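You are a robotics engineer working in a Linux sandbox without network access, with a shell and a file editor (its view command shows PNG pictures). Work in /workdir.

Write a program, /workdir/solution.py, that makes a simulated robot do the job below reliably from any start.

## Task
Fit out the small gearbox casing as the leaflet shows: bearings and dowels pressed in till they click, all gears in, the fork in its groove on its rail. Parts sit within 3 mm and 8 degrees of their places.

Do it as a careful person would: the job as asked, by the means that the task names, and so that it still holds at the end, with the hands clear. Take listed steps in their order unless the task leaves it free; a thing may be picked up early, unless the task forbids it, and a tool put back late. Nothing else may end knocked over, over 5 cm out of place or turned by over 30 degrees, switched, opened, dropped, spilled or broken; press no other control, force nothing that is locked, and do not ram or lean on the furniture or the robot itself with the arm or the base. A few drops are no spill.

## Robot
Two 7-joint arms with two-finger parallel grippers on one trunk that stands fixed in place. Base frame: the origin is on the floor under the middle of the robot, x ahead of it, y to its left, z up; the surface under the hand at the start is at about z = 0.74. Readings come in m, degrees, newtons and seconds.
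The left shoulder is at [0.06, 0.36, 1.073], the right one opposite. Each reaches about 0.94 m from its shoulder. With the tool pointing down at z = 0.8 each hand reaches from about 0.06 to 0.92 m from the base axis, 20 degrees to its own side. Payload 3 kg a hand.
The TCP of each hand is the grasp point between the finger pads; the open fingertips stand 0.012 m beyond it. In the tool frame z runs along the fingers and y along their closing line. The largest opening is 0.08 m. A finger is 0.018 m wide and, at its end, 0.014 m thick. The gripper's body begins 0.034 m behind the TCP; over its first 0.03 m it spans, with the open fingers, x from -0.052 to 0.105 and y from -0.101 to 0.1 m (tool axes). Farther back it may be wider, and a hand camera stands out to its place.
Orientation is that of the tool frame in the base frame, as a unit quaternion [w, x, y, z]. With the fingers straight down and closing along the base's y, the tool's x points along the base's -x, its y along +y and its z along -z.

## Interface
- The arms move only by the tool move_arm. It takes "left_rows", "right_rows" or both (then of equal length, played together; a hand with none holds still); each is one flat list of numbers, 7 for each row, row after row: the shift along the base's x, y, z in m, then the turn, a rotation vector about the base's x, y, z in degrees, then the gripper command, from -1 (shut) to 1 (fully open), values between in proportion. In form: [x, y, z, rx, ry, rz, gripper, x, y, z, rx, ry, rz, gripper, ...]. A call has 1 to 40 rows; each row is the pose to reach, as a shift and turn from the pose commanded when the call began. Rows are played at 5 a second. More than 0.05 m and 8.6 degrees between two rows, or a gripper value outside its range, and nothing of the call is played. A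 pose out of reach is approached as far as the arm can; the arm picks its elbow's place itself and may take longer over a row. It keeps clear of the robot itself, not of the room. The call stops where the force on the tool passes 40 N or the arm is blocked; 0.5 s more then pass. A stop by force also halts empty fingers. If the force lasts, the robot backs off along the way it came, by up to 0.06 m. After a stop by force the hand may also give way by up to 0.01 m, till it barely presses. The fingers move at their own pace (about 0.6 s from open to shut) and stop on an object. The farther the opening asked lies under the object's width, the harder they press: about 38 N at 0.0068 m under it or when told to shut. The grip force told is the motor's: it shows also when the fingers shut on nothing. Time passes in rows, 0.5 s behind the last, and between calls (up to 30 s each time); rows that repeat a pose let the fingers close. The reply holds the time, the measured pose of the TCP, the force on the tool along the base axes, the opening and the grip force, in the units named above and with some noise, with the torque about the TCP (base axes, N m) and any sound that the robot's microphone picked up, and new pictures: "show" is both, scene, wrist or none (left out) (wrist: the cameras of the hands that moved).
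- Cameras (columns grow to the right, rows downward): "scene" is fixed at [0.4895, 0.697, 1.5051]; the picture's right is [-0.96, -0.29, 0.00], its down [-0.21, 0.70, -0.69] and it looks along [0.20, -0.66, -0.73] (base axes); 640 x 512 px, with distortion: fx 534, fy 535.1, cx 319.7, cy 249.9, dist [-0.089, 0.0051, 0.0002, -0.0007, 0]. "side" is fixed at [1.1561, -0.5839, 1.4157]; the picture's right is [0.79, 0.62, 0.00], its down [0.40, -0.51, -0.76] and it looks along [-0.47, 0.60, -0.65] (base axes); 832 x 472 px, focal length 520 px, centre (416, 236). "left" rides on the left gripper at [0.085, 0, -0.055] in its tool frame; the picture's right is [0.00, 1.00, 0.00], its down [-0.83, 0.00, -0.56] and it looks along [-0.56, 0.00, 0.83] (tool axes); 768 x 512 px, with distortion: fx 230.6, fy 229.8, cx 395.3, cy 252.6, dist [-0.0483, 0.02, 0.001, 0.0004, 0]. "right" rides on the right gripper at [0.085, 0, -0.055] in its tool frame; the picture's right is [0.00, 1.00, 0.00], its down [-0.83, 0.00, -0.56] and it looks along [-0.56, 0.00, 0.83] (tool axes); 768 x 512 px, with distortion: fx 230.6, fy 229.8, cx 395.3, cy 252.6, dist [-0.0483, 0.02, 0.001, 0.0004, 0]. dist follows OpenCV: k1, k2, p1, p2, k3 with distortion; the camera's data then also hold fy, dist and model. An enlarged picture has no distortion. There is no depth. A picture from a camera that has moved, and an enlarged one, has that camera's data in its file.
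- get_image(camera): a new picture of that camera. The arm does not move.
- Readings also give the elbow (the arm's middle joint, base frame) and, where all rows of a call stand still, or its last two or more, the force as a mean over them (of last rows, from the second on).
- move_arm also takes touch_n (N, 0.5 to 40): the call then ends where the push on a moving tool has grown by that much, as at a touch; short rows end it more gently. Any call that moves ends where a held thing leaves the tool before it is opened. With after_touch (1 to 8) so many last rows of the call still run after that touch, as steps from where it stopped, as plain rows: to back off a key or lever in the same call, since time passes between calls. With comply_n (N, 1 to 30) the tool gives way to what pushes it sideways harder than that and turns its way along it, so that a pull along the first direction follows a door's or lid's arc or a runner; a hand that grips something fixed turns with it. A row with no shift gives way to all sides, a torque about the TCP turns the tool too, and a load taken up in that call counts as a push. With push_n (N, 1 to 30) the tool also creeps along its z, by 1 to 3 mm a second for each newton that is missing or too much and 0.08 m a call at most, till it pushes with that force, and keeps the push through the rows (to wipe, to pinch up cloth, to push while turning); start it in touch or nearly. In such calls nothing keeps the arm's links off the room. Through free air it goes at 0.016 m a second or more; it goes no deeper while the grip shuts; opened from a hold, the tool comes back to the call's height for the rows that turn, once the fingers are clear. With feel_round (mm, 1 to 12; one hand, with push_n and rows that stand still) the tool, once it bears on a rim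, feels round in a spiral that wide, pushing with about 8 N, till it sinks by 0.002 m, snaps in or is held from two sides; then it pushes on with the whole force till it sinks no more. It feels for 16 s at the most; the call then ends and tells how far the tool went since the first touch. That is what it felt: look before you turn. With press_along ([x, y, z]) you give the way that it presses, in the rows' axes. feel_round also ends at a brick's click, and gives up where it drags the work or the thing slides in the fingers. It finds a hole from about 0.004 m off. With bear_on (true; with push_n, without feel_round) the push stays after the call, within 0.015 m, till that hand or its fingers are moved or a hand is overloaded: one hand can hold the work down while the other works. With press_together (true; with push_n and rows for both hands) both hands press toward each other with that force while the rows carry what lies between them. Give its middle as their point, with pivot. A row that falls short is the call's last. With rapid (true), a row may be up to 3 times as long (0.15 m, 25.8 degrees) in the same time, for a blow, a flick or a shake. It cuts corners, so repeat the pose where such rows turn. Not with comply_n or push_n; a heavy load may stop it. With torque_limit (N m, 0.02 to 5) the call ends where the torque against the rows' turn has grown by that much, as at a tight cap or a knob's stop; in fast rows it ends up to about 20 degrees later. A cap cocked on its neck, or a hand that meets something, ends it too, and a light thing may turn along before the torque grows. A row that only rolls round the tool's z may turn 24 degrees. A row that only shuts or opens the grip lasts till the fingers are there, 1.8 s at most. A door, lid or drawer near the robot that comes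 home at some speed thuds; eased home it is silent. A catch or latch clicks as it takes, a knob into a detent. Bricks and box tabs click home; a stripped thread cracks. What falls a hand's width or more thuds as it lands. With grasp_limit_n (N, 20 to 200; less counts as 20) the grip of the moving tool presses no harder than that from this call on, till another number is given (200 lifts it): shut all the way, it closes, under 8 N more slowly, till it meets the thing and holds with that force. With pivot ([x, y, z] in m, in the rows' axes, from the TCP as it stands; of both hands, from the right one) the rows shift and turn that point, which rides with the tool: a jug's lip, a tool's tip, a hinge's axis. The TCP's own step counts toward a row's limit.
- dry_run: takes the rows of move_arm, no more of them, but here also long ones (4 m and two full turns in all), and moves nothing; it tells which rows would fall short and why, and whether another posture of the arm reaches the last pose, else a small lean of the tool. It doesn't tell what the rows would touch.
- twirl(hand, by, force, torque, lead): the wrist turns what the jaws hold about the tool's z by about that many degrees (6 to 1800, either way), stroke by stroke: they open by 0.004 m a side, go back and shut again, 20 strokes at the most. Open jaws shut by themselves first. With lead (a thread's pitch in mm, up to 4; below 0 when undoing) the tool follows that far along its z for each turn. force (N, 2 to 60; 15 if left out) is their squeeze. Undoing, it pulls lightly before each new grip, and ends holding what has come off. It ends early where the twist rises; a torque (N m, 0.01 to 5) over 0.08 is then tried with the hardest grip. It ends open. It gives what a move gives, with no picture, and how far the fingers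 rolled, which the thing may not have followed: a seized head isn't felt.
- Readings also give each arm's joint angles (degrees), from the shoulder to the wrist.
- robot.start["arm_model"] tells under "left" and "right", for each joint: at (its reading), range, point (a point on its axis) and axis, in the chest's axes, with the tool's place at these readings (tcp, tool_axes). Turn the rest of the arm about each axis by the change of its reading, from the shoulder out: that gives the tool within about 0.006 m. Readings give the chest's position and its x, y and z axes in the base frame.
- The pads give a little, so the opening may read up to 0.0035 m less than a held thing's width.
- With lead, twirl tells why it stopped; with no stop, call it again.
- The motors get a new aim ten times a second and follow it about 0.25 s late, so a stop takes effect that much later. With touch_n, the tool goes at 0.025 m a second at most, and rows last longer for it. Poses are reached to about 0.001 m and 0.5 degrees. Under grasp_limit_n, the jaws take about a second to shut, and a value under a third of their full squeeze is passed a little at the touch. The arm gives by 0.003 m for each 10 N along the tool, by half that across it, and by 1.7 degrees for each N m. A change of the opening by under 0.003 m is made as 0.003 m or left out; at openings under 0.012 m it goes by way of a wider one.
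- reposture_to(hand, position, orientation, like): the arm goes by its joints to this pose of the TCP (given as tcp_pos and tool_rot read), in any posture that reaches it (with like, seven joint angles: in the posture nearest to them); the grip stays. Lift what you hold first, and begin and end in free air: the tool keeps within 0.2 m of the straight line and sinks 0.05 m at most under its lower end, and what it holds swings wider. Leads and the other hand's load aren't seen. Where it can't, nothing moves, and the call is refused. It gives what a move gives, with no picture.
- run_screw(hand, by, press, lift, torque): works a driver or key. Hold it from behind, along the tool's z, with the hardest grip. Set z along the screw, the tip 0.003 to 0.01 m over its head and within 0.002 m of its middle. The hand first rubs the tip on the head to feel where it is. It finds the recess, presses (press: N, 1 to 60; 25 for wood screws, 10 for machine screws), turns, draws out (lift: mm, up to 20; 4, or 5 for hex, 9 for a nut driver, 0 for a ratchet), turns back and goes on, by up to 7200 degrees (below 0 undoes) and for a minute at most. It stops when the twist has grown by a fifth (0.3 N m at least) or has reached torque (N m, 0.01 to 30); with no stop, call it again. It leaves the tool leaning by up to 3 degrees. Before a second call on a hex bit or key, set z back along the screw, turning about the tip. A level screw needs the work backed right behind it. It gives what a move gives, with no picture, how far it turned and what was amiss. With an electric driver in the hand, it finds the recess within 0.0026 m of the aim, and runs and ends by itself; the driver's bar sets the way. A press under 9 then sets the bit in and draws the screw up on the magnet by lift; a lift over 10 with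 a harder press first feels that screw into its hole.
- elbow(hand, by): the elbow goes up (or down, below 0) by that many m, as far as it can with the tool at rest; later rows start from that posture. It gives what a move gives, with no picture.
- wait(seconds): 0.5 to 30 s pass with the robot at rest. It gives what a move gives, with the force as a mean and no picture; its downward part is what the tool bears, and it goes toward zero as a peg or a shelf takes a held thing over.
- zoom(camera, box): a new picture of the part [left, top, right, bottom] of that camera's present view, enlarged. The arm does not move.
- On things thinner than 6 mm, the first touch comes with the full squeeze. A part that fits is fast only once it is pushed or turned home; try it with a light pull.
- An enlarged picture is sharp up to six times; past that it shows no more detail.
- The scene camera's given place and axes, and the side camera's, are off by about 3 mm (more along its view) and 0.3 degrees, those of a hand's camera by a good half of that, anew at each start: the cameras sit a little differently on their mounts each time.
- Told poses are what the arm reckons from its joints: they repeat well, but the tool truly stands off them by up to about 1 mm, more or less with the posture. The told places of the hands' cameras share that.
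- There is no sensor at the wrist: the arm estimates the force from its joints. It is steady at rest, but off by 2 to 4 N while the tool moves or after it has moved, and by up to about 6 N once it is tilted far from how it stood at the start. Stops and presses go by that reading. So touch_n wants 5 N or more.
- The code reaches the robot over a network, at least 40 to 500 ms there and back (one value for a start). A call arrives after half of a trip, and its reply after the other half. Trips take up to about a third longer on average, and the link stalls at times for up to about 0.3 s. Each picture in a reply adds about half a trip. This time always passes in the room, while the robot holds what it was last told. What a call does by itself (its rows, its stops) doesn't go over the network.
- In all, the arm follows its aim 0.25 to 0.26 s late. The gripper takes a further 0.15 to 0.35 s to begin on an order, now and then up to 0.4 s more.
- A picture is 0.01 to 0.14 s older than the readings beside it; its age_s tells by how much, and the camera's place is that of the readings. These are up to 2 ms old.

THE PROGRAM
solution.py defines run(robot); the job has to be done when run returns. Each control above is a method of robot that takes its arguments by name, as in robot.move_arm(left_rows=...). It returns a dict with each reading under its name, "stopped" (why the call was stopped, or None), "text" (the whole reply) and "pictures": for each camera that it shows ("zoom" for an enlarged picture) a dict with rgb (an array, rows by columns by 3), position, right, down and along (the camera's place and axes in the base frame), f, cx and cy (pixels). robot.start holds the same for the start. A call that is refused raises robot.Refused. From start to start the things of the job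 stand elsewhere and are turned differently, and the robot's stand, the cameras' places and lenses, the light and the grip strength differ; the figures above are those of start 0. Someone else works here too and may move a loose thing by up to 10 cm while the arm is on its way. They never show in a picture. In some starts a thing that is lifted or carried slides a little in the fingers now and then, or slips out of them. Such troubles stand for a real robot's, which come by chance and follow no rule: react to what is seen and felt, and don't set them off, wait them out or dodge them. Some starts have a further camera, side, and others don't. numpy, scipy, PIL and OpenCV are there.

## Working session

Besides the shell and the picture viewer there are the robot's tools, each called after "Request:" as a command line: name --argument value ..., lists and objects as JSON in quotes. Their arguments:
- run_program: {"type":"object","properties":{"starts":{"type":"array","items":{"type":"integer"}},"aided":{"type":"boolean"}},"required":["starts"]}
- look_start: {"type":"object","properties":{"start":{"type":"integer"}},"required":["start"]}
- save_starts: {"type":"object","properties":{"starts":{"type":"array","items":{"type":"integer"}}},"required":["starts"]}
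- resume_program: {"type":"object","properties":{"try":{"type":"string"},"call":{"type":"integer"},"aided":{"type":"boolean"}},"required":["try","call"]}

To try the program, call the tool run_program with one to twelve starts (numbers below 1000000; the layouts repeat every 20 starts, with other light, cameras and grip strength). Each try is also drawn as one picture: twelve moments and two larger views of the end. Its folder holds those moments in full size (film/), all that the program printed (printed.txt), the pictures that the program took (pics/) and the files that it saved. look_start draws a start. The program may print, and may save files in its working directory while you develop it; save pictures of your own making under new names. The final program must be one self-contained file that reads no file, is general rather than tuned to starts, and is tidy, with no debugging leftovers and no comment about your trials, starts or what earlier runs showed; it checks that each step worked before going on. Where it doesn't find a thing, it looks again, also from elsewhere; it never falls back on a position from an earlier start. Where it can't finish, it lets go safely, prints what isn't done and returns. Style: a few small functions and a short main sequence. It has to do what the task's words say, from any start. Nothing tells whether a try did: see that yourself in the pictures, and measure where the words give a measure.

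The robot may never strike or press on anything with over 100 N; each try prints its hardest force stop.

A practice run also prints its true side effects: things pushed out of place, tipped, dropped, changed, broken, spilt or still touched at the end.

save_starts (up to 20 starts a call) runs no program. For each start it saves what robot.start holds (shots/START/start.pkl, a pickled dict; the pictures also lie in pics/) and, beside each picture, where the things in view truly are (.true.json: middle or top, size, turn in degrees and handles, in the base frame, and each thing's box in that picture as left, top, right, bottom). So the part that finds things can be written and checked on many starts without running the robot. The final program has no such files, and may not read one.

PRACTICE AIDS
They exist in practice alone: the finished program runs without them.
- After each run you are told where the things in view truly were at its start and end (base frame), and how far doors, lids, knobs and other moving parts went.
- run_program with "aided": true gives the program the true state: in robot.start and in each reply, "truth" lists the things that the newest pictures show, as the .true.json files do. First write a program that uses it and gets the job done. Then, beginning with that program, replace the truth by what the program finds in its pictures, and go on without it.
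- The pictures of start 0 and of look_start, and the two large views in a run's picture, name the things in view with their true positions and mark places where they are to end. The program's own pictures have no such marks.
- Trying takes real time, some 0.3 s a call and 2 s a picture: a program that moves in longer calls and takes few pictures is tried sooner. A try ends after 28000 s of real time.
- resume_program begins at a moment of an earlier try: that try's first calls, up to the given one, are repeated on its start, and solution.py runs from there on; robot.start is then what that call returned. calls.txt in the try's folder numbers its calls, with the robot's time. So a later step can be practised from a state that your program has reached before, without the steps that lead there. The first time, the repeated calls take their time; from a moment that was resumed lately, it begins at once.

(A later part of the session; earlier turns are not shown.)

```bash
cd /workdir; cat src/e_plan.py src/f_bench.py
```

```text
class Relief:
    """The height of everything on the bench, on a millimetre grid in the casing's frame."""

    CORNER, SIZE = np.array([-450, -800]), (900, 1600)

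    def __init__(self, casing, parts, target=None):
        self.frame = casing.inv()
        bare = np.zeros(self.SIZE, np.float32)
        for x0, x1, y0, y1, top in FIXTURES:
            (i0, j0), (i1, j1) = self.cells((x0, y0)), self.cells((x1, y1))
            bare[i0:i1 + 1, j0:j1 + 1] = top
        wall = [self.cells(WALL)[:, ::-1].astype(np.int32)]
        cv2.polylines(cv2.fillPoly(bare, wall, 27), wall, True, 55.7, 9)
        for r, _, top, _, x, y in sorted(CASING.solids.tolist(), key=lambda solid: solid[2]):
            cv2.circle(bare, self.cells((x, y))[::-1].tolist(), round(r), top, -1)
        others = self.with_parts(bare, [part for part in parts if part is not target])
        likely, nearest = LEAFLET[:2]
        self.maps = {1: self.widened(self.with_parts(others, [target] if target else []), 1, likely),
                     3: self.widened(others, 3, nearest), 8: self.widened(others, 8, nearest)}

    def cells(self, pts):
        return np.clip(np.rint(np.asarray(pts)[..., :2] - self.CORNER).astype(int), 0, np.subtract(self.SIZE, 1))

    def with_parts(self, heights, parts):
        heights = heights.copy()
        for part in parts:
            pts = (self.frame * part.pose)(part.kind.cloud)
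            np.maximum.at(heights, tuple(self.cells(pts).T), pts[:, 2])
        return heights

    def widened(self, heights, margin, leaflet_foot):
        heights = cv2.dilate(heights, cv2.getStructuringElement(cv2.MORPH_ELLIPSE, (2 * margin + 1,) * 2))
        y0, y1, lean, top = LEAFLET[2:]
        slope = np.minimum((np.arange(self.SIZE[0]) + self.CORNER[0] - leaflet_foot) / lean, top)
        band = heights[:, y0 - self.CORNER[1]:y1 - self.CORNER[1]]
        np.maximum(band, slope[:, None], out=band)
        return heights

    def gaps(self, pose, pts, margin):
        """How far these points, placed at that pose, stand above what lies within the margin around them."""
        pts = (self.frame * pose)(pts)
        return pts[:, 2] - self.maps[margin][tuple(self.cells(pts).T)]

    def gap(self, pose, pts, margin):
        return float(self.gaps(pose, pts, margin).min())

    def has_room(self, part):
        """Whether a part could be at its pose without lying deep in something else."""
        return np.mean(self.gaps(part.pose, part.kind.cloud, 1) < -8) < 0.2

    def crowding(self, tool, opening):
        """A cost that grows as the hand comes near things beside it."""
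        return sum(weight * np.clip(-self.gap(tool, hand_points(opening), margin) / 4, 0, 1)
                   for margin, weight in ((1, 30), (3, 1.2), (8, 0.4)))

    def free_spot(self, near, room=32):
        """The place on the board closest to a point that has that much room on all sides."""
        x0, x1, y0, y1, top = np.add(FIXTURES[0], 0.8 * room * np.array([1, -1, 1, -1, 0]))
        spots = np.array([(x, y, top) for x in spaced(x0, x1, 10) for y in spaced(y0, y1, 10)])
        for spot in sorted(self.frame.inv()(spots), key=lambda spot: np.linalg.norm(spot - near)):
            if self.gap(Pose(spot), disc(room, 0.1, 6, filled=True), 8) > 0:
                return spot
        raise Trouble('there is no free place on the board')


TIP_GAP, FINGER_PLAY, FORK_RUN = 0.7, 6, 28


class Plan(NamedTuple):
    """How a part gets to a seat: the tool's pose at the pick, the part in the tool, and the part in the casing."""

    cost: float
    arm: Arm
    kind: Kind
    pick: Pose
    hold: Pose
    seat: Seat
    home: Pose


def flipped(kind, pose):
    return pose * Pose(kind.shape.height * UP, turn((180, 0, 0)))


def unrolled(pose):
    """The same place of a round part, with its y axis level."""
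    return Pose(pose.pos, leaning(pose.heading, pose.tilt))


def grips(part):
    """Part poses and tool poses that pinch the part across its axis, with the tool's pitch against that axis."""
    kind = part.kind
    poses = [part.pose if kind is FORK or part.pose.tilt < 3 else unrolled(part.pose)]
    if kind.two_way:
        poses.append(flipped(kind, poses[0]))
    for pose in poses:
        pitches = [p for p in range(-85, 86, 5) if abs(p) < max(pose.tilt + 5, 21) and (p % 10 == 0 or abs(p) > 50)]
        for pitch in pitches:
            for spin in range(0, 360, 15):
                over_plate = 7 * (kind is FORK and 15 < spin % 180 < 165)
                tool = pose * Pose((kind.grip + over_plate) * UP, leaning(spin, pitch) @ DOWN)
                if tool.tilt > 139 and abs(tool.rot[2, 1]) < 0.25:
                    yield pose, tool, pitch


def contact(kind, hold):
    """The length of the part's side that the pads bear on when they hold it so."""
    x, _, z = hold(np.outer(np.arange(1, kind.shape.height, 0.5), UP)).T
    return 0.5 * np.count_nonzero((np.abs(x) < 8) & (z > -5) & (z < 11.5))


def pinches(relief, part):
    """The ways to pinch a part where it lies: cost, tool pose, the part in the tool, and a name for that hold."""
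    kind, opening = part.kind, part.kind.width + FINGER_PLAY
    for number, (pose, tool, pitch) in enumerate(grips(part)):
        tool = tool.raised(max(0, TIP_GAP - relief.gap(tool, hand_points(opening), 1)))
        hold = tool.inv() * pose
        bite, lean = contact(kind, hold), (180 - tool.tilt) / 40
        if bite >= 2.5:
            weak = 4 / bite + (kind in SHAFTS) * max(0, 11 - bite) / 3
            awkward = lean + 0.6 * lean ** 2 + 10 * tool.rot[2, 1] ** 2
            hidden_prongs = (kind is FORK) * max(0, -hold.rot[0, 0])
            cost = weak + awkward + hidden_prongs + relief.crowding(tool, opening)
            yield cost, tool, hold, number if kind is FORK else pitch


def picks(arm, options):
    """The arm's best pinch for each hold: cost, tool pose, the part in the tool, and the joint angles."""
    best = {}
    for (cost, tool, hold, name), strain, angles in zip(options, *arm.rehearse([option[1] for option in options])):
        cost += strain + arm.effort(tool)
        if cost < best.get(name, (8,))[0]:
            best[name] = cost, tool, hold, angles
    return best.values()


def shortfall(relief, tool, kind):
    """How far above the pose that has the part home the fingers must let go."""
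    return max(0.5, TIP_GAP - relief.gap(tool, hand_points(kind.width + FINGER_PLAY), 1))


def places(relief, casing, seat, hold):
    """The cost and the part's pose in the casing for each turn at which a part held so can go into its seat."""
    for spin in [0] if seat.kind is FORK else range(0, 360, 15):
        home = seat.pose * Pose(rot=turn(spin * UP))
        tool = casing * home * hold.inv()
        short = shortfall(relief, tool, seat.kind)
        if seat.mouth - seat.foot - short > np.clip(seat.kind.shape.height / 5, 2.5, 5):
            crowding = relief.crowding(tool.raised(short), seat.kind.width + FINGER_PLAY)
            yield short / 15 + crowding + 0.6 * ((180 - tool.tilt) / 45) ** 2, home


def plans(arms, options, relief, casing, seats):
    """All workable ways to take a part by one of these pinches to one of these seats."""
    for arm in arms if options else ():
        ways = [(Plan(cost + more, arm, seat.kind, pick, hold, seat, home), pick, casing * home * hold.inv(), angles)
                for cost, pick, hold, angles in picks(arm, options)
                for seat in seats for more, home in places(relief, casing, seat, hold)]
        if ways:
            own, starts, goals, angles = zip(*ways)
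            for plan, goal, strain in zip(own, goals, arm.rehearse(goals, starts=starts, angles=angles)[0]):
                if strain < 6:
                    yield plan._replace(cost=plan.cost + strain + plan.pick.angle_to(goal) / 800)


SIGHT = unit(CAMERA_AXES[2] - 0.33 * CAMERA_AXES[1])
SURVEY = [(-45, y, 12) for y in range(-380, 480, 170)]


def levelled(pose, pivot):
    """The pose without its tilt; the pivot, a point of its own frame, stays where it is."""
    rot = turn(pose.yaw * UP)
    return Pose(pose(pivot) - rot @ pivot, rot)


def at_rest(kind, pose):
    """The pose made exactly upright or lying where it is nearly so."""
    middle = kind.core.mean(0)
    for tilt in (0, 90):
        if abs(pose.tilt - tilt) < 110 / kind.size:
            rot = turn(unit(np.cross(UP, pose.axis)) * (tilt - pose.tilt)) @ pose.rot
            return Pose(pose(middle) - rot @ middle, rot)
    return None


class Bench:
    """What is known of the casing and the parts, and the moving and looking that keep it up to date."""

    def __init__(self, robot):
        self.ear = Ear()
        self.arms = [Arm(robot, side, self.ear) for side in ('left', 'right')]
        self.casing, self.loose, self.filled = None, [], []
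        self.lost, self.drops, self.doubted = None, [], []
        self.sides, self.refused = itertools.cycle((90, -90, 180, 0)), robot.Refused

    def part_in(self, seat):
        return Part(seat.kind, self.casing * seat.pose)

    @property
    def fitted(self):
        return [self.part_in(seat) for seat in self.filled]

    @property
    def wanted(self):
        return [seat.kind for seat in JOB if seat not in self.filled]

    def relief(self, target=None):
        return Relief(self.casing, self.loose + self.fitted, target)

    def screens(self, arm, but=None):
        """What may stand between the arm's camera and a thing."""
        return [(hand_screen(round(arm.width)), arm.pose), (CASING, self.casing), (Blocks, self.casing)] + [
            (part.kind.shape, part.pose) for part in self.loose + self.fitted
            if part is not but and apart(part.middle, arm.pose.pos) < 160]

    def travel(self, arm, goal, load=None):
        """Brings an arm to a pose over everything in between; the other arm stands back first."""
        for other in self.arms:
            if other is not arm and goal is not arm.rest and not other.at(other.rest, 10):
                self.travel(other, other.rest)
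        stops = [goal]
        if self.casing:
            relief, pts = self.relief(), hand_points(round(max(arm.width, arm.opening)))
            pts = pts if load is None else np.vstack([pts, load])
            least = max(p.pos[2] - relief.gap(p, pts, 8) for p in [arm.pose] + arm.way(arm.pose, goal, 15)) + 18
            extra = np.arange(0, 200, 30)
            height = least + extra[np.argmin(arm.rehearse([goal] * len(extra), least + extra)[0] + extra / 150)]
            corners = [p.raised(height - p.pos[2]) for p in (arm.pose, goal) if p.pos[2] < height - 2]
            stops = [p for p in corners for _ in range(2)] + stops
        arm.go(*stops, step=40 if load is None else 30)

    def go_to_best(self, options, arms=None, opening=80, lift=0, target=None):
        """Brings the arm that suits over the cheapest of these costs and tool poses; gives the arm and that pose."""
        for arm in self.arms:
            if arm.twisted():
                self.travel(arm, arm.rest)
                arm.untwist()
        relief, (costs, tools) = self.relief(target), zip(*options)
        costs = np.add(costs, [relief.crowding(tool, opening) for tool in tools])
        totals = [(cost + arm.effort(tool) + 1.5 * (arm not in (arms or self.arms)), arm, tool) for arm in self.arms
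                  for cost, tool in zip(costs + arm.rehearse(tools)[0], tools)]
        total, arm, tool = cheapest(totals)
        if total > 10:
            raise Trouble('the place is out of reach')
        arm.opening = opening
        self.travel(arm, tool.raised(lift))
        return arm, tool

    def view_of(self, target, distance, yaw=0, lean=0, arms=None):
        """Looks at a point from that far off, with the hand at about that yaw and lean."""
        options = []
        for more_yaw, more_lean in itertools.product(range(-180, 180, 30), (0, 15)):
            rot = leaning(yaw + more_yaw, -lean - more_lean) @ DOWN
            tool = Pose(target - rot @ (CAMERA_AT + distance * SIGHT), rot)
            options.append((abs(more_yaw) / 60 + more_lean / 20, tool))
        arm, _ = self.go_to_best(options, arms)
        return arm, arm.picture(ZOOM_WIDE)

    def start(self):
        """Calibrates the cameras, finds the casing and surveys the parts."""
        for arm in self.arms:
            for shift in ((0, 0, 0), (-60, 0, 0), (-40, -120 * arm.sign, 30), (100, -60 * arm.sign, 0), (0, 0, 0)):
                if arm.calibrate():
                    break
                self.travel(arm, arm.rest.shifted(shift))
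        self.find_casing()
        for spot in SURVEY:
            self.inspect(self.casing(spot), 300, 210)
        self.search(lambda: all(len(self.noted(kind, 0.8)) >= self.wanted.count(kind) for kind in self.wanted), rounds=1)

    def find_casing(self):
        for arm, x, y in ((0, 535, 0), (1, 535, -150), (0, 535, 200), (1, 650, -100), (0, 400, 100)):
            self.travel(self.arms[arm], Pose((x, y, TABLE_Z + 350), DOWN))
            pose, quality = find_casing(self.arms[arm].picture(ZOOM_WIDE))
            note('casing', pose.pos, pose.yaw, quality)  #D
            if quality > 0.4:
                self.casing = levelled(pose, 50 * UP)
                _, view = self.view_of(self.casing(45 * UP), 190)
                if self.refit_casing(view, 50 * UP, [(CASING, self.casing)], slack=2):
                    return
        raise Trouble('the casing was not found')

    def refit_casing(self, view, pivot, screens, slack=1):
        """Places the casing anew from a picture, truest at the pivot; tells whether the picture bore it out."""
        def fit_from(x, y, yaw_spread=2):
            reaches = (1.8 * slack, 1.2 * slack, 0.7 * slack, 0.4 * slack, 0.3)
            return fit([view], CASING, self.casing.shifted((x, y, 0)), (2, 2, 1.5, 0.25, 0.25, yaw_spread),
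                       Pose(self.casing(pivot)), screens, reaches)

        pose, quality = fit_from(0, 0, 0.5)
        if quality < 0.35:
            moved = max(itertools.starmap(fit_from, itertools.product(range(-6, 7, 3), repeat=2)), key=by_quality)
            note('refit wide', quality, moved[1])  #D
            pose, quality = moved if moved[1] > 1.25 * quality else (pose, quality)
        note('refit', pose(pivot) - self.casing(pivot), pose.yaw, pose.tilt, quality)  #D
        show('casing', view, CASING, pose, screens)  #D
        if quality > 0.25:
            self.casing = levelled(pose, pivot)
        return quality > 0.25

    def look_at_casing(self, arm, seat):
        """Measures the casing around a seat from where the hand stands."""
        near = CASING.edges[np.linalg.norm(CASING.edges[:, :3] - seat.entry, axis=1) < 110, :3]
        if len(near):
            view = arm.look(self.casing(near), margin=4)
            held = [(arm.plan.kind.shape, arm.pose * arm.plan.hold)] if arm.plan else []
            self.refit_casing(view, seat.entry, self.screens(arm) + held)

    def parts_in(self, view, target, radius):
        """The loose parts around a point of a picture. Only kinds that are not all accounted for are searched for."""
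        finder, fitted, wanted = Finder(view, self.casing, target, radius), self.fitted, self.wanted
        stood = [self.part_in(hole) for hole in HOLES]
        found = finder.again(hint for hint in self.loose + stood if hint.kind in wanted)
        sure = [p.kind for p in found + [p for p in self.loose if not view.shows(p.middle)] if p.score > 0.85]
        missing = {kind for kind in wanted if sure.count(kind) < wanted.count(kind)}
        found += finder.search(missing - {self.lost}, fitted + found)
        if self.lost in missing:
            inside = any(in_casing(self.casing.inv()(drop), 45) for drop in self.drops)
            found += finder.search([self.lost], fitted + found, Relief(self.casing, fitted), inside)
        for part in found:
            borne_out = any(part.same_as(old) and np.linalg.norm(old.eye - view.eye) > 50 for old in self.loose)
            part.score += 0.1 * (borne_out - sum(map(part.same_as, self.doubted)))
        return finder.choose(found, fitted)

    def inspect(self, target, distance, radius, **approach):
        """Looks for loose parts around a point and notes them; gives the arm, the picture and the parts seen."""
        arm, view = self.view_of(target, distance, **approach)
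        seen = self.parts_in(view, target, radius)
        for part in self.loose:
            if distance < 250 and apart(part.middle, target) < 90:
                part.score -= 0.2
        for part in seen:
            same = [old for old in self.loose if part.covers(old, view.eye) or old.covers(part, view.eye)]
            if distance < 250 or all(old.score < part.score for old in same):
                self.loose = [old for old in self.loose if old not in same] + [part]
        self.loose = [part for part in self.loose if part.score > 0.55]
        show_parts(self, view, seen)  #D
        return arm, view, seen

    def noted(self, kind, least=0.55):
        """The sightings of a kind, those first that are clear and near where one has fallen."""
        return sorted((p for p in self.loose if p.kind is kind and p.score > least),
                      key=lambda p: sum(min(apart(p.middle, drop) / 600, 0.3) for drop in self.drops[-1:]) - p.score)

    def tidy(self):
        """Forgets what went wrong before, and the sightings that clearer ones leave no part for."""
        self.ear.clicked, self.lost, self.drops, self.doubted = False, None, [], []
        self.loose = [part for part in self.loose
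                      if len(self.noted(part.kind, part.score + 0.1)) < self.wanted.count(part.kind)]

    def lose(self, part):
        """Notes that a part may have fallen from where it was."""
        self.lost = part.kind
        self.drops.append(part.middle)

    def doubt(self, part):
        """Counts it against a sighting that it did not stand a closer test."""
        part.score = min(part.score, 1) - 0.2
        self.doubted.append(part)

    def search(self, enough, rounds=3):
        """Looks where something fell or was missed, then all over the bench from other sides, till there is enough."""
        last = self.drops[-1:] or [part.middle for part in self.doubted[:1]]
        spots = [(spot * (1, 1, 0) + (TABLE_Z + 20) * UP, yaw) for spot in last for yaw in (0, 90, -90)]
        for yaw, shift in ((180, (-10, 85, 0)), (0, (110, 0, 0)), (90, (-100, 40, 0)))[:rounds]:
            spots += [(self.casing(np.add(spot, shift)), yaw) for spot in SURVEY]
        for spot, yaw in spots:
            if not enough():
                with contextlib.suppress(Trouble):
                    self.inspect(spot, 260, 210, yaw=yaw)

    def locate(self, seat):
        """Finds a part for that seat and makes sure of it from close by; gives the arm, its picture and the part."""
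        for attempt in range(6):
            self.search(lambda: self.noted(seat.kind, 0.55 if attempt else 0.8), rounds=3 if attempt else 0)
            for noted in self.noted(seat.kind)[:1]:
                ends = np.array([noted.middle, self.casing(seat.pose.pos)])
                nearer = min(self.arms, key=lambda arm: np.linalg.norm(ends - arm.shoulder, axis=1).max())
                yaw, lean = next(self.sides) if attempt else 0, 18 * (seat.kind is RAIL or attempt % 3 == 2)
                with contextlib.suppress(Trouble):
                    arm, view, seen = self.inspect(noted.middle, 190, 140, yaw=yaw, lean=lean, arms=[nearer])
                    for part in seen:
                        if part.kind is seat.kind and np.linalg.norm(part.middle - noted.middle) < 25:
                            return arm, view, part
                self.doubt(noted)
            self.lost = seat.kind
        self.doubted = []
        raise Trouble(f'no {seat.kind.name} was found')

    def look_close(self, arm, part, earlier):
        """Measures a part from where the hand stands, together with earlier pictures; gives the new picture."""
        kind = part.kind
        view, screens = arm.look(part.pose(kind.shape.skin)), self.screens(arm, part)

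        def fit_from(about_x, about_y, reach=6):
            lean = turn(np.array([about_x, about_y, 0]) * 300 / kind.size)
            start = Pose(part.middle, lean) * Pose(-part.middle) * part.pose
            start = start.shifted(view.sweep(view.visible(kind.shape, start, screens), reach))
            return fit([view], kind.shape, start, [2 * reach / 3] * 3 + [4] * 3, screens=screens)

        def borne_out(result):
            return result[1] + sum(fit([other], kind.shape, result[0], [0.3] * 6, screens=screens[1:], reaches=(0.8,))[1]
                                   for other in earlier)

        pose, quality = fit_from(0, 0, 3)
        if quality < 0.9 * kind.usual:
            leant = itertools.starmap(fit_from, itertools.product(range(-2, 3), repeat=2))
            note('close wide', quality / kind.usual)  #D
            pose, quality = max([(pose, quality), *leant], key=borne_out)
        note('close', kind.name, quality / kind.usual, pose(kind.core.mean(0)) - part.middle, pose.tilt)  #D
        show('close', view, kind.shape, pose, screens)  #D
        if quality < 0.6 * kind.usual:
            self.doubt(part)
            raise Trouble(f'the {kind.name} is no longer where it was seen')
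        views = [*earlier, view]
        pose, _ = fit(views, kind.shape, pose, (2, 2, 2, 4, 4, 4), screens=screens[1:])
        if at_rest(kind, pose):
            pose, _ = fit(views, kind.shape, at_rest(kind, pose), (1, 1, 1, 0.02, 0.02, 3), screens=screens[1:])
        part.pose = pose
        compare('part', self, arm, kind, pose)  #D
        return view
```

```bash
cd /workdir; cat src/g_work.py
```

```text
HOVER, DRAG, DOWEL_LENGTH = 42, 35, 22
FORK_HEIGHTS = (1.6, 0.6, 2.8)


def best_plan(bench, part, seat, arms):
    """The best way to the seat, or else to a place where the part can be taken anew; None if there is neither."""
    ways = list(pinches(bench.relief(part), part))
    others = [other for other in bench.loose if other is not part]
    relief = Relief(bench.casing, others + bench.fitted)
    stands = [s for s in STANDS if s.kind is part.kind and s.at != seat.at
              and all(apart(p.middle, bench.casing(s.entry)) > 25 for p in bench.loose)]
    options = list(plans(arms, ways, relief, bench.casing, [seat] + stands))
    if not options and part.kind.flat:
        x, y, z = bench.casing.inv()(relief.free_spot(part.middle))
        options = plans(arms, ways, relief, bench.casing, [Seat('board', part.kind, (x, y), z, z + 18)])
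    plan = min(options, key=lambda plan: plan.cost + 1.5 * (plan.seat != seat), default=None)
    note_plan(bench, plan)  #D
    return plan


def grasp(bench, arm, part, tool):
    """Goes down to a pose with the fingers set, or far enough to have the part between them, and shuts them."""
    bench.travel(arm, tool.raised(20))
    if not arm.lower(tool, step=4):
        arm.move(arm.pose.raised(1.5))
        if contact(part.kind, arm.pose.inv() * part.pose) < 7:
            raise Trouble('the fingers met something on the way down')
    arm.set_opening(0)


def let_go(arm, back=0):
    """Opens the fingers just enough, draws them back that far and lifts them clear."""
    arm.plan = None
    if arm.opening == 0:
        arm.set_opening(min(round(arm.width) + FINGER_PLAY + 1, 80))
    if back:
        arm.move(arm.pose * Pose(-back * UP), step=8)
    clear = arm.pose.raised(HOVER)
    if not arm.move(clear, step=15):
        arm.move(clear, step=15)


def take(bench, arm, part, options, width):
    """Pinches a part across that width by the best of these costs and tool poses; gives the arm that holds it."""
    arm, tool = bench.go_to_best(options, [arm], width + 8, HOVER, part)
    grasp(bench, arm, part, tool)
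    if abs(arm.width - width) > 3:
        bench.doubt(part)
        raise Trouble(f'the fingers missed the {part.kind.name}')
    bench.loose.remove(part)
    arm.plan = Plan(0, arm, part.kind, tool, tool.inv() * unrolled(part.pose), None, None)
    return arm


def lay_down(bench, arm, tilt, room):
    """Lays the part that an arm holds on the board with that tilt, where it has that much room."""
    kind, hold, relief = arm.plan.kind, arm.plan.hold, bench.relief()
    spot, options = relief.free_spot(arm.pose.pos, room), []
    for more in range(0, 360, 30):
        rot = leaning((arm.pose * hold).heading + more, tilt)
        skin = kind.shape.skin @ rot.T
        tool = Pose(spot - (*(skin.min(0) + skin.max(0))[:2] / 2, skin[:, 2].min()), rot) * hold.inv()
        short = shortfall(relief, tool, kind)
        tool = tool.raised(short)
        options.append((short / 3 + relief.crowding(tool, kind.width + 8) + arm.strain(tool) + arm.effort(tool), tool))
    tool = cheapest(options)[1]
    bench.travel(arm, tool.raised(10), hold(kind.shape.skin))
    arm.lower(tool)
    if arm.let_slip():
        raise Trouble(f'the {kind.name} has slipped')
    let_go(arm, back=25)
    bench.loose.append(Part(kind, tool * hold))


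def top_grips(relief, dowel, width):
    """Costs and tool poses that pinch a lying dowel from above, across that width."""
    by_ends = width > DOWEL.width
    for flip, skew, side in itertools.product((0, 180), np.linspace(-1, 1, 9), np.linspace(-1, 1, 7)):
        rot = turn((dowel.pose.heading + 90 * by_ends + flip + 20 * skew) * UP) @ DOWN
        tool = Pose(dowel.middle + side * (6 if by_ends else 11) * rot[:, 0] + (7 + TIP_GAP) * UP, rot)
        lift = np.clip(0.3 - relief.gap(tool, hand_points(width + 8), 1), 0, 2)
        yield skew ** 2 + side ** 2 + lift / 2, tool.raised(lift)


def pull_clear(bench, arm, dowel):
    """Takes a dowel by its sides or its ends and lays it where there is room."""
    relief, widths = bench.relief(dowel), [DOWEL.width] + [DOWEL_LENGTH] * (dowel.pose.tilt > 75)
    width = min(widths, key=lambda width: min(
        cost + relief.crowding(tool, width + 8) for cost, tool in top_grips(relief, dowel, width)))
    note('pull clear by', width)  #D
    lay_down(bench, take(bench, arm, dowel, top_grips(relief, dowel, width), width), dowel.pose.tilt, 32)


def turn_over(bench, arm, shaft):
    """Takes a shaft that rests on its top by the foot, and lays it down with its top up."""
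    kind, pose = shaft.kind, unrolled(shaft.pose)
    options = [(abs(pitch + 110) / 5 - flip / 100, pose * Pose(9 * UP, turn((0, pitch, 0)) @ turn(flip * UP) @ DOWN))
               for pitch in range(-125, -100, 5) for flip in (0, 180)]
    note('turn over')  #D
    lay_down(bench, take(bench, arm, shaft, options, 2 * kind.shape.solids[0, 0]), 60 + kind.tilts[-1] / 3, 44)
    bench.lose(bench.loose[-1])


def drag_clear(bench, arm, part):
    """Presses the shut fingers on a part that is hemmed in, and draws it to where it has more room."""
    relief, cloud = bench.relief(part), part.pose(part.kind.cloud)
    way = min(circle(DRAG, 0)[::2, :3], key=lambda way: sum(
        np.mean(relief.gaps(Pose(share * way), cloud, 8) < -4) for share in np.linspace(0.2, 1.4, 7)))
    top, options = cloud[cloud[:, 2] > cloud[:, 2].max() - 1.5].mean(0), []
    for yaw, lean, ahead in itertools.product(range(0, 360, 15), (0, 15), (0, 6, 12)):
        rot = turn(lean * np.cross(UP, unit(way))) @ turn(yaw * UP) @ DOWN
        tool = Pose(top + ahead * unit(way), rot)
        tool = tool.raised(top[2] + 1.5 - tool(hand_points(0))[:, 2].min())
        options.append((lean / 30 + ahead / 30 + relief.crowding(tool.shifted(way), 0), tool))
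    arm, tool = bench.go_to_best(options, [arm], 0, 15, part)
    note('drag', way, arm.coords(tool))  #D
    arm.lower(tool)
    arm.push_down(8, rows=5)
    arm.move(arm.pose.shifted(way), step=3, push_n=8.0, press_along=[0, 0, -1])
    arm.move(arm.pose.raised(HOVER), step=15)
    part.pose = part.pose.shifted(way)


def remedy(bench, part, plan):
    """What has to be done first to a part that the fingers cannot take well as it lies; None if nothing."""
    if part.kind is DOWEL:
        relief = bench.relief(part)
        poor = plan is None or part.pose.tilt > 60 and (
            contact(DOWEL, plan.hold) < 7 or relief.crowding(plan.pick, DOWEL.width + FINGER_PLAY) > 1)
        return pull_clear if poor and np.linalg.norm(relief.free_spot(part.middle) - part.middle) > 12 else None
    if plan is None and part.kind in SHAFTS and part.pose.tilt > 95:
        return turn_over
    return drag_clear if plan is None and part.score > 0.85 else None


def pick(bench, seat, looker, view, part):
    """Grips a part for the seat; gives the arm that holds it, or None if the part had to be moved first."""
    kind, plan = part.kind, best_plan(bench, part, seat, bench.arms)
    if step := remedy(bench, part, plan):
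        tools = [(0, Pose(part.middle + (40 + kind.size / 2) * UP, turn(yaw * UP) @ DOWN)) for yaw in range(0, 360, 30)]
        arm, _ = bench.go_to_best(tools, [looker], opening=30)
        bench.look_close(arm, part, [view] if arm is looker else [])
        return step(bench, arm, part)
    views = {looker: [view]}
    for _ in range(3):
        if plan:
            arm, expected, plan.arm.opening = plan.arm, part.pose, kind.width + FINGER_PLAY
            bench.travel(arm, plan.pick.raised(HOVER))
            views[arm] = [bench.look_close(arm, part, views.get(arm, []))]
            plan = best_plan(bench, part, seat, [arm])
            if np.linalg.norm(part.pose(kind.shape.skin) - expected(kind.shape.skin), axis=1).max() < 9:
                break
    if not plan:
        bench.doubt(part)
        raise Trouble(f'there is no room to take the {kind.name}')
    grasp(bench, arm, part, plan.pick)
    if not holds(arm, kind):
        bench.doubt(part)
        raise Trouble(f'the fingers missed the {kind.name}')
    bench.loose.remove(part)
    bench.ear.clicked = False
    arm.plan = plan._replace(hold=centred(arm.pose.inv() * plan.pick * plan.hold, kind))
    return arm


def holds(arm, kind):
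    return abs(arm.width - (kind.width - 1)) < 2.5


def centred(hold, kind):
    """The part in the tool once the pads have pushed its axis into the plane between them."""
    point = (kind.grip - 6) * UP
    rot = turn(np.degrees(np.cross(hold.axis, unit(hold.axis * (1, 0, 1))))) @ hold.rot
    return Pose(hold(point) * (1, 0, 1) - rot @ point, rot)


def spun(view, pose, screens):
    """The fork's pose, turned about its hub so that the prongs lie best on what has the hub's colour."""
    def yellow(pts):
        return view.sample(view.blurred(1), pts[None])[0] @ (0, 1, -1)

    def cover(spin):
        pts = view.visible(PRONGS, pose * Pose(rot=turn(spin * UP)), screens)[:, :3]
        return (np.clip((yellow(pts) - 0.7 * hub) / 0.1, -1, 1).sum() if len(pts) else 0) - abs(spin) / 5

    hub = np.median(yellow(pose(circle(8, 28)[:, :3])))
    return pose * Pose(rot=turn(max(range(-30, 31), key=cover) * UP))


def look_in_hand(arm):
    """Measures how the part sits in the fingers."""
    kind, hold = arm.plan.kind, centred(arm.plan.hold, arm.plan.kind)
    if not holds(arm, kind):
        raise Trouble(f'the {kind.name} has slipped')
    view = arm.look((arm.pose * hold)(kind.shape.skin), margin=12)
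    screens, axis = [(hand_screen(round(arm.width)), arm.pose)], unit(hold.axis * (1, 0, 1))
    frame = arm.pose * Pose(hold(hold.inv()(6 * UP) * UP), np.c_[np.cross((0, 1, 0), axis), (0, 1, 0), axis])

    def fit_from(x=0, z=0, pitch=0):
        start = frame * Pose((x, 0, z), turn((0, pitch, 0))) * frame.inv() * arm.pose * hold
        found, share = fit([view], kind.shape, start, (0.6, 0.15, 0.8, 0.2, 1, 1), frame, screens)
        return found, share * (1 - abs(pitch) / 250)

    pose, quality = fit_from()
    if quality < 0.9 * kind.usual:
        most = max(24, 1000 / kind.size)
        slides = itertools.product((-2, 0, 2), range(-9, 7, 3), spaced(-most, most, 4.5))
        pose, quality = max([(pose, 1.15 * quality), *itertools.starmap(fit_from, slides)], key=by_quality)
    if kind is FORK:
        pose, quality = fit([view], kind.shape, spun(view, pose, screens), (0.3, 0.1, 0.3, 0.1, 0.5, 1), frame, screens)
    note_hold(arm, kind, hold, pose, frame, quality)  #D
    show('hand', view, kind.shape, pose, screens)  #D
    arm.plan = arm.plan._replace(hold=arm.pose.inv() * pose)


def aim(bench, arm):
    """Measures the part in the hand and the casing around its seat."""
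    look_in_hand(arm)
    bench.look_at_casing(arm, arm.plan.seat)


def home_pose(bench, arm):
    """The tool's pose with the part that it holds home."""
    return bench.casing * arm.plan.home * arm.plan.hold.inv()


def replan(bench, arm):
    """Chooses anew how the part is turned in its seat, for the way it now sits in the fingers."""
    plan, options = arm.plan, []
    for cost, home in places(bench.relief(), bench.casing, plan.seat, plan.hold):
        tool = bench.casing * home * plan.hold.inv()
        options.append((cost + arm.strain(tool) + arm.effort(tool), home))
    cost, home = cheapest(options + [(np.inf, None)])
    arm.plan = plan._replace(home=home if cost < 10 else None)
    note('replan', cost)  #D
    if arm.plan.home is None:
        raise Trouble(f'the {plan.kind.name} has turned too far in the fingers')


def line_up(bench, arm):
    """Brings the part to just over its seat, measuring on the way."""
    seat = arm.plan.seat
    over = (seat.mouth - seat.foot) * UP - FORK_RUN * (seat.kind is FORK) * bench.casing.rot[:, 1]
    for _ in range(3):
        held = arm.plan.hold
        bench.travel(arm, home_pose(bench, arm).shifted(over).raised(45), held(seat.kind.shape.skin))
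        aim(bench, arm)
        if held.angle_to(arm.plan.hold) < 7 and arm.strain(home_pose(bench, arm)) < 6:
            break
        replan(bench, arm)
    arm.go(home_pose(bench, arm).shifted(over).raised(45), step=10)
    if not arm.lower(home_pose(bench, arm).shifted(over).raised(10), step=5):
        raise Trouble(f'the {seat.kind.name} met something over its seat')
    aim(bench, arm)


def sink(arm, goal):
    """Lowers a part into a hole, easing it in if it sticks and feeling round if it stands on the rim.

    Tells whether it went in.
    """
    def short():
        return arm.pose.pos[2] - goal.pos[2] > (3.9 if arm.plan.kind is DOWEL else 3.2)

    push = np.clip(7 + arm.force[2], 4, 11)
    if not arm.lower(goal) and not arm.let_slip():
        arm.push_down(push, wiggle=0.8)
    if short() and not arm.let_slip():
        arm.play([arm.pose] * 5, push_n=9, feel_round=3, press_along=[0, 0, -1])
    note('depth', arm.pose.pos - goal.pos)  #D
    return not short() and not arm.let_slip()


def insert(bench, arm):
    """Puts the part straight down into its seat, as far as the fingers can go with it."""
    seat, home = arm.plan.seat, home_pose(bench, arm)
    arm.go(home.raised(seat.mouth - seat.foot + 3), step=10)
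    compare('over', bench, arm, seat.kind, arm.pose * arm.plan.hold)  #D
    if not sink(arm, home.raised(shortfall(bench.relief(), home, seat.kind))):
        raise Trouble(f'the {seat.kind.name} did not go in')


def slide_in(bench, arm, height):
    """Slides the fork sideways into its groove, that far over its place, and lowers it on the rail's boss."""
    home = home_pose(bench, arm)
    level = home.raised(height)
    start = level.shifted(-FORK_RUN * bench.casing.rot[:, 1])
    arm.go(start.raised(12), step=10)
    if not arm.lower(start, step=4):
        raise Trouble('the fork met something beside its groove')
    if not arm.lower(level, step=1.2, touch=7) and not arm.at(level, 2.2):
        arm.move(start, step=4)
        raise Trouble('the fork did not go into its groove')
    arm.move(home.raised(0.6))


def deliver(bench, arm):
    """Gets the part that an arm holds into its seat, with a fresh start if it does not go in."""
    kind = arm.plan.kind
    for height in FORK_HEIGHTS:
        try:
            line_up(bench, arm)
            return slide_in(bench, arm, height) if kind is FORK else insert(bench, arm)
        except Trouble as trouble:
            note('!! again:', str(trouble))  #D
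            if height == FORK_HEIGHTS[-1] or not holds(arm, kind) or arm.plan.home is None:
                raise trouble
            arm.move(arm.pose.raised(15), step=5)


def sits(bench, part, seat):
    """Whether a part, as it was seen, is in that seat."""
    middle = part.kind.core.mean(0) * UP
    for pose in [part.pose] + [flipped(part.kind, part.pose)] * part.kind.two_way:
        off = seat.pose.inv() * bench.casing.inv() * pose
        x, y, z = off(middle) - middle
        if np.hypot(x, y) < 3 and -3 - seat.press < z < (min(seat.mouth - seat.foot - 1.2, 5) if seat.press else 3) and off.tilt < 7:
            return part.kind is not FORK or abs(off.yaw) < 12
    return False


def look_at_released(bench, arm, kind, pose):
    """The part that was let go at that pose, as it is seen now."""
    view, screens = arm.look(pose(kind.shape.skin)), bench.screens(arm)
    seen, quality = fit([view], kind.shape, pose, (1, 1, 2, 2, 2, 2), screens=screens, reaches=(1.8, 1.2, 0.7, 0.4))
    note('check', quality / kind.usual, seen(kind.core.mean(0)) - pose(kind.core.mean(0)), seen.tilt)  #D
    show('check', view, kind.shape, seen, screens)  #D
    compare('check', bench, arm, kind, seen)  #D
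    return Part(kind, seen, quality / kind.usual)


def push_on(bench, seat):
    """Pushes on a seat's part with the shut fingers, harder till it clicks; gives how far it then stands proud."""
    top = bench.casing((*seat.at, seat.foot + seat.kind.shape.height + 1))
    tools = [(0, Pose(top + 12 * UP, turn(yaw * UP) @ DOWN)) for yaw in range(0, 360, 15)]
    arm, tool = bench.go_to_best(tools, opening=0, lift=12)
    arm.lower(tool.raised(1.5), step=3)
    arm.push_down(18, rows=6)
    for wiggle in (0, 1.5):
        if not bench.ear.clicked:
            arm.push_down(30, wiggle=wiggle)
    proud = arm.pose.pos[2] - tool.pos[2] + seat.press
    note('press', proud, bench.ear.clicked)  #D
    arm.go(tool.raised(30))
    return proud


def press(bench, seat):
    """Presses a part home and checks by ear and by its height that it is."""
    proud = push_on(bench, seat)
    if not (abs(proud) < 4 if bench.ear.clicked else -2 < proud < 2 + seat.press):
        bench.filled.remove(seat)
        bench.lose(bench.part_in(seat))
        bench.loose.append(Part(seat.kind, bench.casing * seat.pose, 1.5))
        raise Trouble(f'the {seat.name} does not sit in its seat')
    if not bench.ear.clicked and proud > seat.press - 2:
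        raise Trouble(f'the {seat.name} did not click')


def press_loosened(bench):
    """Presses on the bearings, through the shafts in them, while one is heard to have come loose."""
    stacks = {seat.at: seat for seat in bench.filled if any(seat.at == at for at, _ in RINGS)}
    for seat in reversed(stacks.values()):
        if bench.ear.loosened:
            bench.ear.clicked = False
            push_on(bench, seat)
    bench.ear.loosened = 0


def place(bench, arm):
    """Delivers the part that an arm holds and lets go; gives the part as it is then seen."""
    deliver(bench, arm)
    plan, pushed_aside = arm.plan, apart(arm.pose.pos, home_pose(bench, arm).pos) > 1.5
    let_go(arm)
    if pushed_aside:
        bench.look_at_casing(arm, plan.seat)
    return look_at_released(bench, arm, plan.kind, bench.casing * plan.home)


def put_in(bench, seat):
    """One go at a seat: it ends with the part in it, or where it can be taken anew."""
    looker, view, part = bench.locate(seat)
    if not sits(bench, part, seat):
        arm = pick(bench, seat, looker, view, part)
        if arm is None:
            return
        part = place(bench, arm)
        bench.loose.append(Part(part.kind, part.pose, 1.5))
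        if part.score < 0.65:
            return bench.lose(part)
    if sits(bench, part, seat):
        bench.loose = [other for other in bench.loose if np.linalg.norm(other.middle - part.middle) > 1]
        bench.filled.append(seat)


def put_back(bench, arm):
    """Sets the part that an arm holds down where it came from."""
    plan = arm.plan
    skin = plan.hold(plan.kind.shape.skin)
    arm.move(arm.pose.raised(10), step=5)
    bench.travel(arm, plan.pick.raised(HOVER), skin)
    if not arm.lower(plan.pick, step=3) and arm.pose.pos[2] > plan.pick.pos[2] + 10:
        sink(arm, plan.pick)
    bench.loose.append(Part(plan.kind, arm.pose * plan.hold, 1.5))


def recover(bench):
    """Leaves both hands empty and clear after a step went wrong."""
    for arm in bench.arms:
        if arm.plan and not arm.let_slip():
            with contextlib.suppress(Trouble):
                put_back(bench, arm)
        if arm.let_slip():
            bench.lose(Part(arm.plan.kind, arm.pose * arm.plan.hold))
        if arm.pose.pos[2] < bench.casing.pos[2] + 200:
            let_go(arm)
        arm.plan = None
```

```bash
cd /workdir; cat src/h_main.py src/z_debug.py
```

```text
def fit_seat(bench, seat):
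    """Tries till the seat has its part, pressed home where it has to be; tells whether it has."""
    bench.tidy()
    for _ in range(10):
        note('=====', seat.name)  #D
        try:
            if seat not in bench.filled:
                put_in(bench, seat)
            if seat in bench.filled:
                if seat.press:
                    press(bench, seat)
                press_loosened(bench)
                return True
        except (Trouble, bench.refused) as trouble:
            note('!!', str(trouble))  #D
            print(f'{seat.name}: {trouble}')
            recover(bench)
    return False


def run(robot):
    bench, left = Bench(robot), list(JOB)
    watch(bench, robot)  #D
    try:
        bench.start()
        while left and fit_seat(bench, left[0]):
            left.pop(0)
    except (Trouble, robot.Refused) as trouble:
        print(trouble)
    for arm in bench.arms:
        with contextlib.suppress(Trouble, robot.Refused):
            bench.travel(arm, arm.rest)
    print('Not done: ' + ', '.join(seat.name for seat in left) if left else 'All parts are fitted.')
    finish(bench)  #D


import pickle, time
DBG = dict(n=0, truth={}, t0=time.process_time(), clock=0)
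TRUE_NAME = {'ring magnet': 'ring magnet', 'final drive wheel': 'final drive wheel', 'layshaft': 'two-gear layshaft', 'reverse gear': 'reverse gear', 'drive shaft': 'grooved drive shaft', 'selector fork': 'bronze selector fork', 'selector rail': 'selector rail', 'red bearing': 'red-sealed bearing', 'small bearing': 'small sealed bearing', 'dowel': 'locating dowel'}
LOG = open('log.txt', 'w', buffering=1)
def fmt(x):
    if isinstance(x, (str, bool, np.bool_)) or x is None: return str(x)
    if np.ndim(x): return '(' + ' '.join('%.1f' % v if abs(v) > 5 else '%.2f' % v for v in x) + ')'
    return '%.2f' % x
def note(*a): LOG.write('%5.0f ' % DBG['clock'] + ' '.join(map(fmt, a)) + '\n')
class Spy:
    def __init__(s, robot): s.robot = robot
    def __getattr__(s, k):
        v = getattr(s.robot, k)
        if k not in ('move_arm', 'zoom'): return v
        def f(**kw):
            r = v(**kw); DBG['clock'] = r.get('clock', DBG['clock']); DBG['calls'] = DBG.get('calls', 0) + 1
            if k == 'zoom': DBG['truth'] = r.get('truth', []); DBG['pic'] = r['pictures']['zoom']; DBG['z'] = DBG.get('z', 0) + 1
            return r
        return f
def watch(bench, robot):
    DBG['bench'] = bench
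    for a in bench.arms: a.robot = Spy(robot)
def log_play(arm, poses, options):
    r = arm.reply
    extra = [l[:150] for l in r['text'].split('\n') if not l.startswith(('clock', 'left_', 'right_', 'chest', 'right joints', 'left joints', 'stops so', 'truth', 'it sank'))]
    err = arm.told + np.median(arm.biases[-9:], 0) - poses[-1].pos
    DBG.setdefault('moves', []).append((DBG['clock'], arm.side, [pz(p) for p in poses], arm.angles, list(options)))
    if options or extra or np.abs(err).max() > 1.5:
        note('   mv', arm.side[0], str(len(poses)), ','.join(options), 'at', arm.pose.pos, 'err', err, arm.pose.angle_to(poses[-1]), 'F', r[arm.side + '_ft_force'], 'w', arm.width, 'g', arm.squeeze, 'q', str([round(a) for a in arm.angles]).replace(' ', ''), ' | '.join(extra))
def overlay(view, E, im=None):
    im = view.rgb.copy() if im is None else im
    for u in view.project(E[:, :3]): cv2.circle(im, tuple((u * 16).astype(int).tolist()), 18, (0, 255, 0), -1, cv2.LINE_AA, 4)
    return im
def keep(tag, im, data):
    DBG['n'] += 1; name = 'd%03d_%s' % (DBG['n'], tag); cv2.imwrite(name + '.jpg', im[:, :, ::-1]); note('      pic', name, 'call', str(DBG['calls'] + 2))
    DBG.setdefault('data', {})[name] = dict(data, P={k: v for k, v in DBG['pic'].items() if k != 'rgb'}, z=DBG['z'], truth=DBG['truth'])
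    pickle.dump(DBG['data'], open('data.pkl', 'wb'))
def pz(p): return (p.pos, p.rot)
def show(tag, view, shape, pose, screens):
    b = DBG['bench']
    keep(tag, overlay(view, view.visible(shape, pose, screens)), dict(pose=pz(pose), eye=view.eye, casing=pz(b.casing), width=[a.width for a in b.arms], tools=[pz(a.pose) for a in b.arms], hold=DBG.get('hold')))
def show_parts(bench, view, seen):
    im = view.rgb.copy()
    for p in seen:
        overlay(view, view.visible(p.kind.shape, p.pose)[::2], im); u = view.project(p.middle).astype(int)
        cv2.putText(im, '%s %.2f' % (p.kind.name[:12], p.score), (int(u[0]) - 30, int(u[1]) - 25), 0, 0.45, (255, 255, 0), 1, cv2.LINE_AA)
    note('seen', '; '.join('%s %.2f %s t%.0f' % (p.kind.name, p.score, fmt(bench.casing.inv()(p.middle)), p.pose.tilt) for p in seen))
    keep('seen', im, dict(eye=view.eye, casing=pz(bench.casing)))
def compare(tag, bench, arm, kind, pose):
    c = pose([20, 0, 14] if kind is FORK else [0, 0, round(kind.shape.height + 0.6) / 2])
    T = [t for t in DBG['truth'] if t['name'] == TRUE_NAME[kind.name]]
    low = pose(kind.cloud); low = (low[:, 2] - ground(bench.casing, low)).min()
    msg = ['  ', tag, 'est', c, 'tilt', pose.tilt, 'low', low]
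    if T and tag != 'over':
        t = min(T, key=lambda t: np.linalg.norm(np.array(t['centre']) * 1000 - c)); msg += ['est-true', c - np.array(t['centre']) * 1000, 'true tilt', t['tilt']]
    note(*msg)
def note_plan(bench, p):
    if p is None: return note('plan none')
    place = bench.casing * p.home * p.hold.inv()
    note('plan %.1f %s pick(y%.0f t%.0f) place(y%.0f t%.0f) -> %s contact %.1f' % (p.cost, p.arm.side[0], p.arm.coords(p.pick)[5], 180 - p.pick.tilt, p.arm.coords(place)[5], 180 - place.tilt, p.seat.name, contact(p.seat.kind, p.hold)))
def note_hold(arm, kind, hold, pose, frame, quality):
    d = frame.inv() * pose * (arm.pose * hold).inv() * frame
    DBG['hold'] = (kind.name, pz(hold))
    note('hold', quality / kind.usual, 'shift', d.pos, 'rot', Rotation.from_matrix(d.rot).as_rotvec(degrees=True), 'w', arm.width)
    compare('hand', DBG['bench'], arm, kind, pose)
def finish(bench):
    pickle.dump(DBG['moves'], open('moves.pkl', 'wb'))
    print('fitted', len(bench.fitted), 'clock', DBG['clock'], 'cpu %.0f' % (time.process_time() - DBG['t0']), 'calls', DBG['calls'])
```

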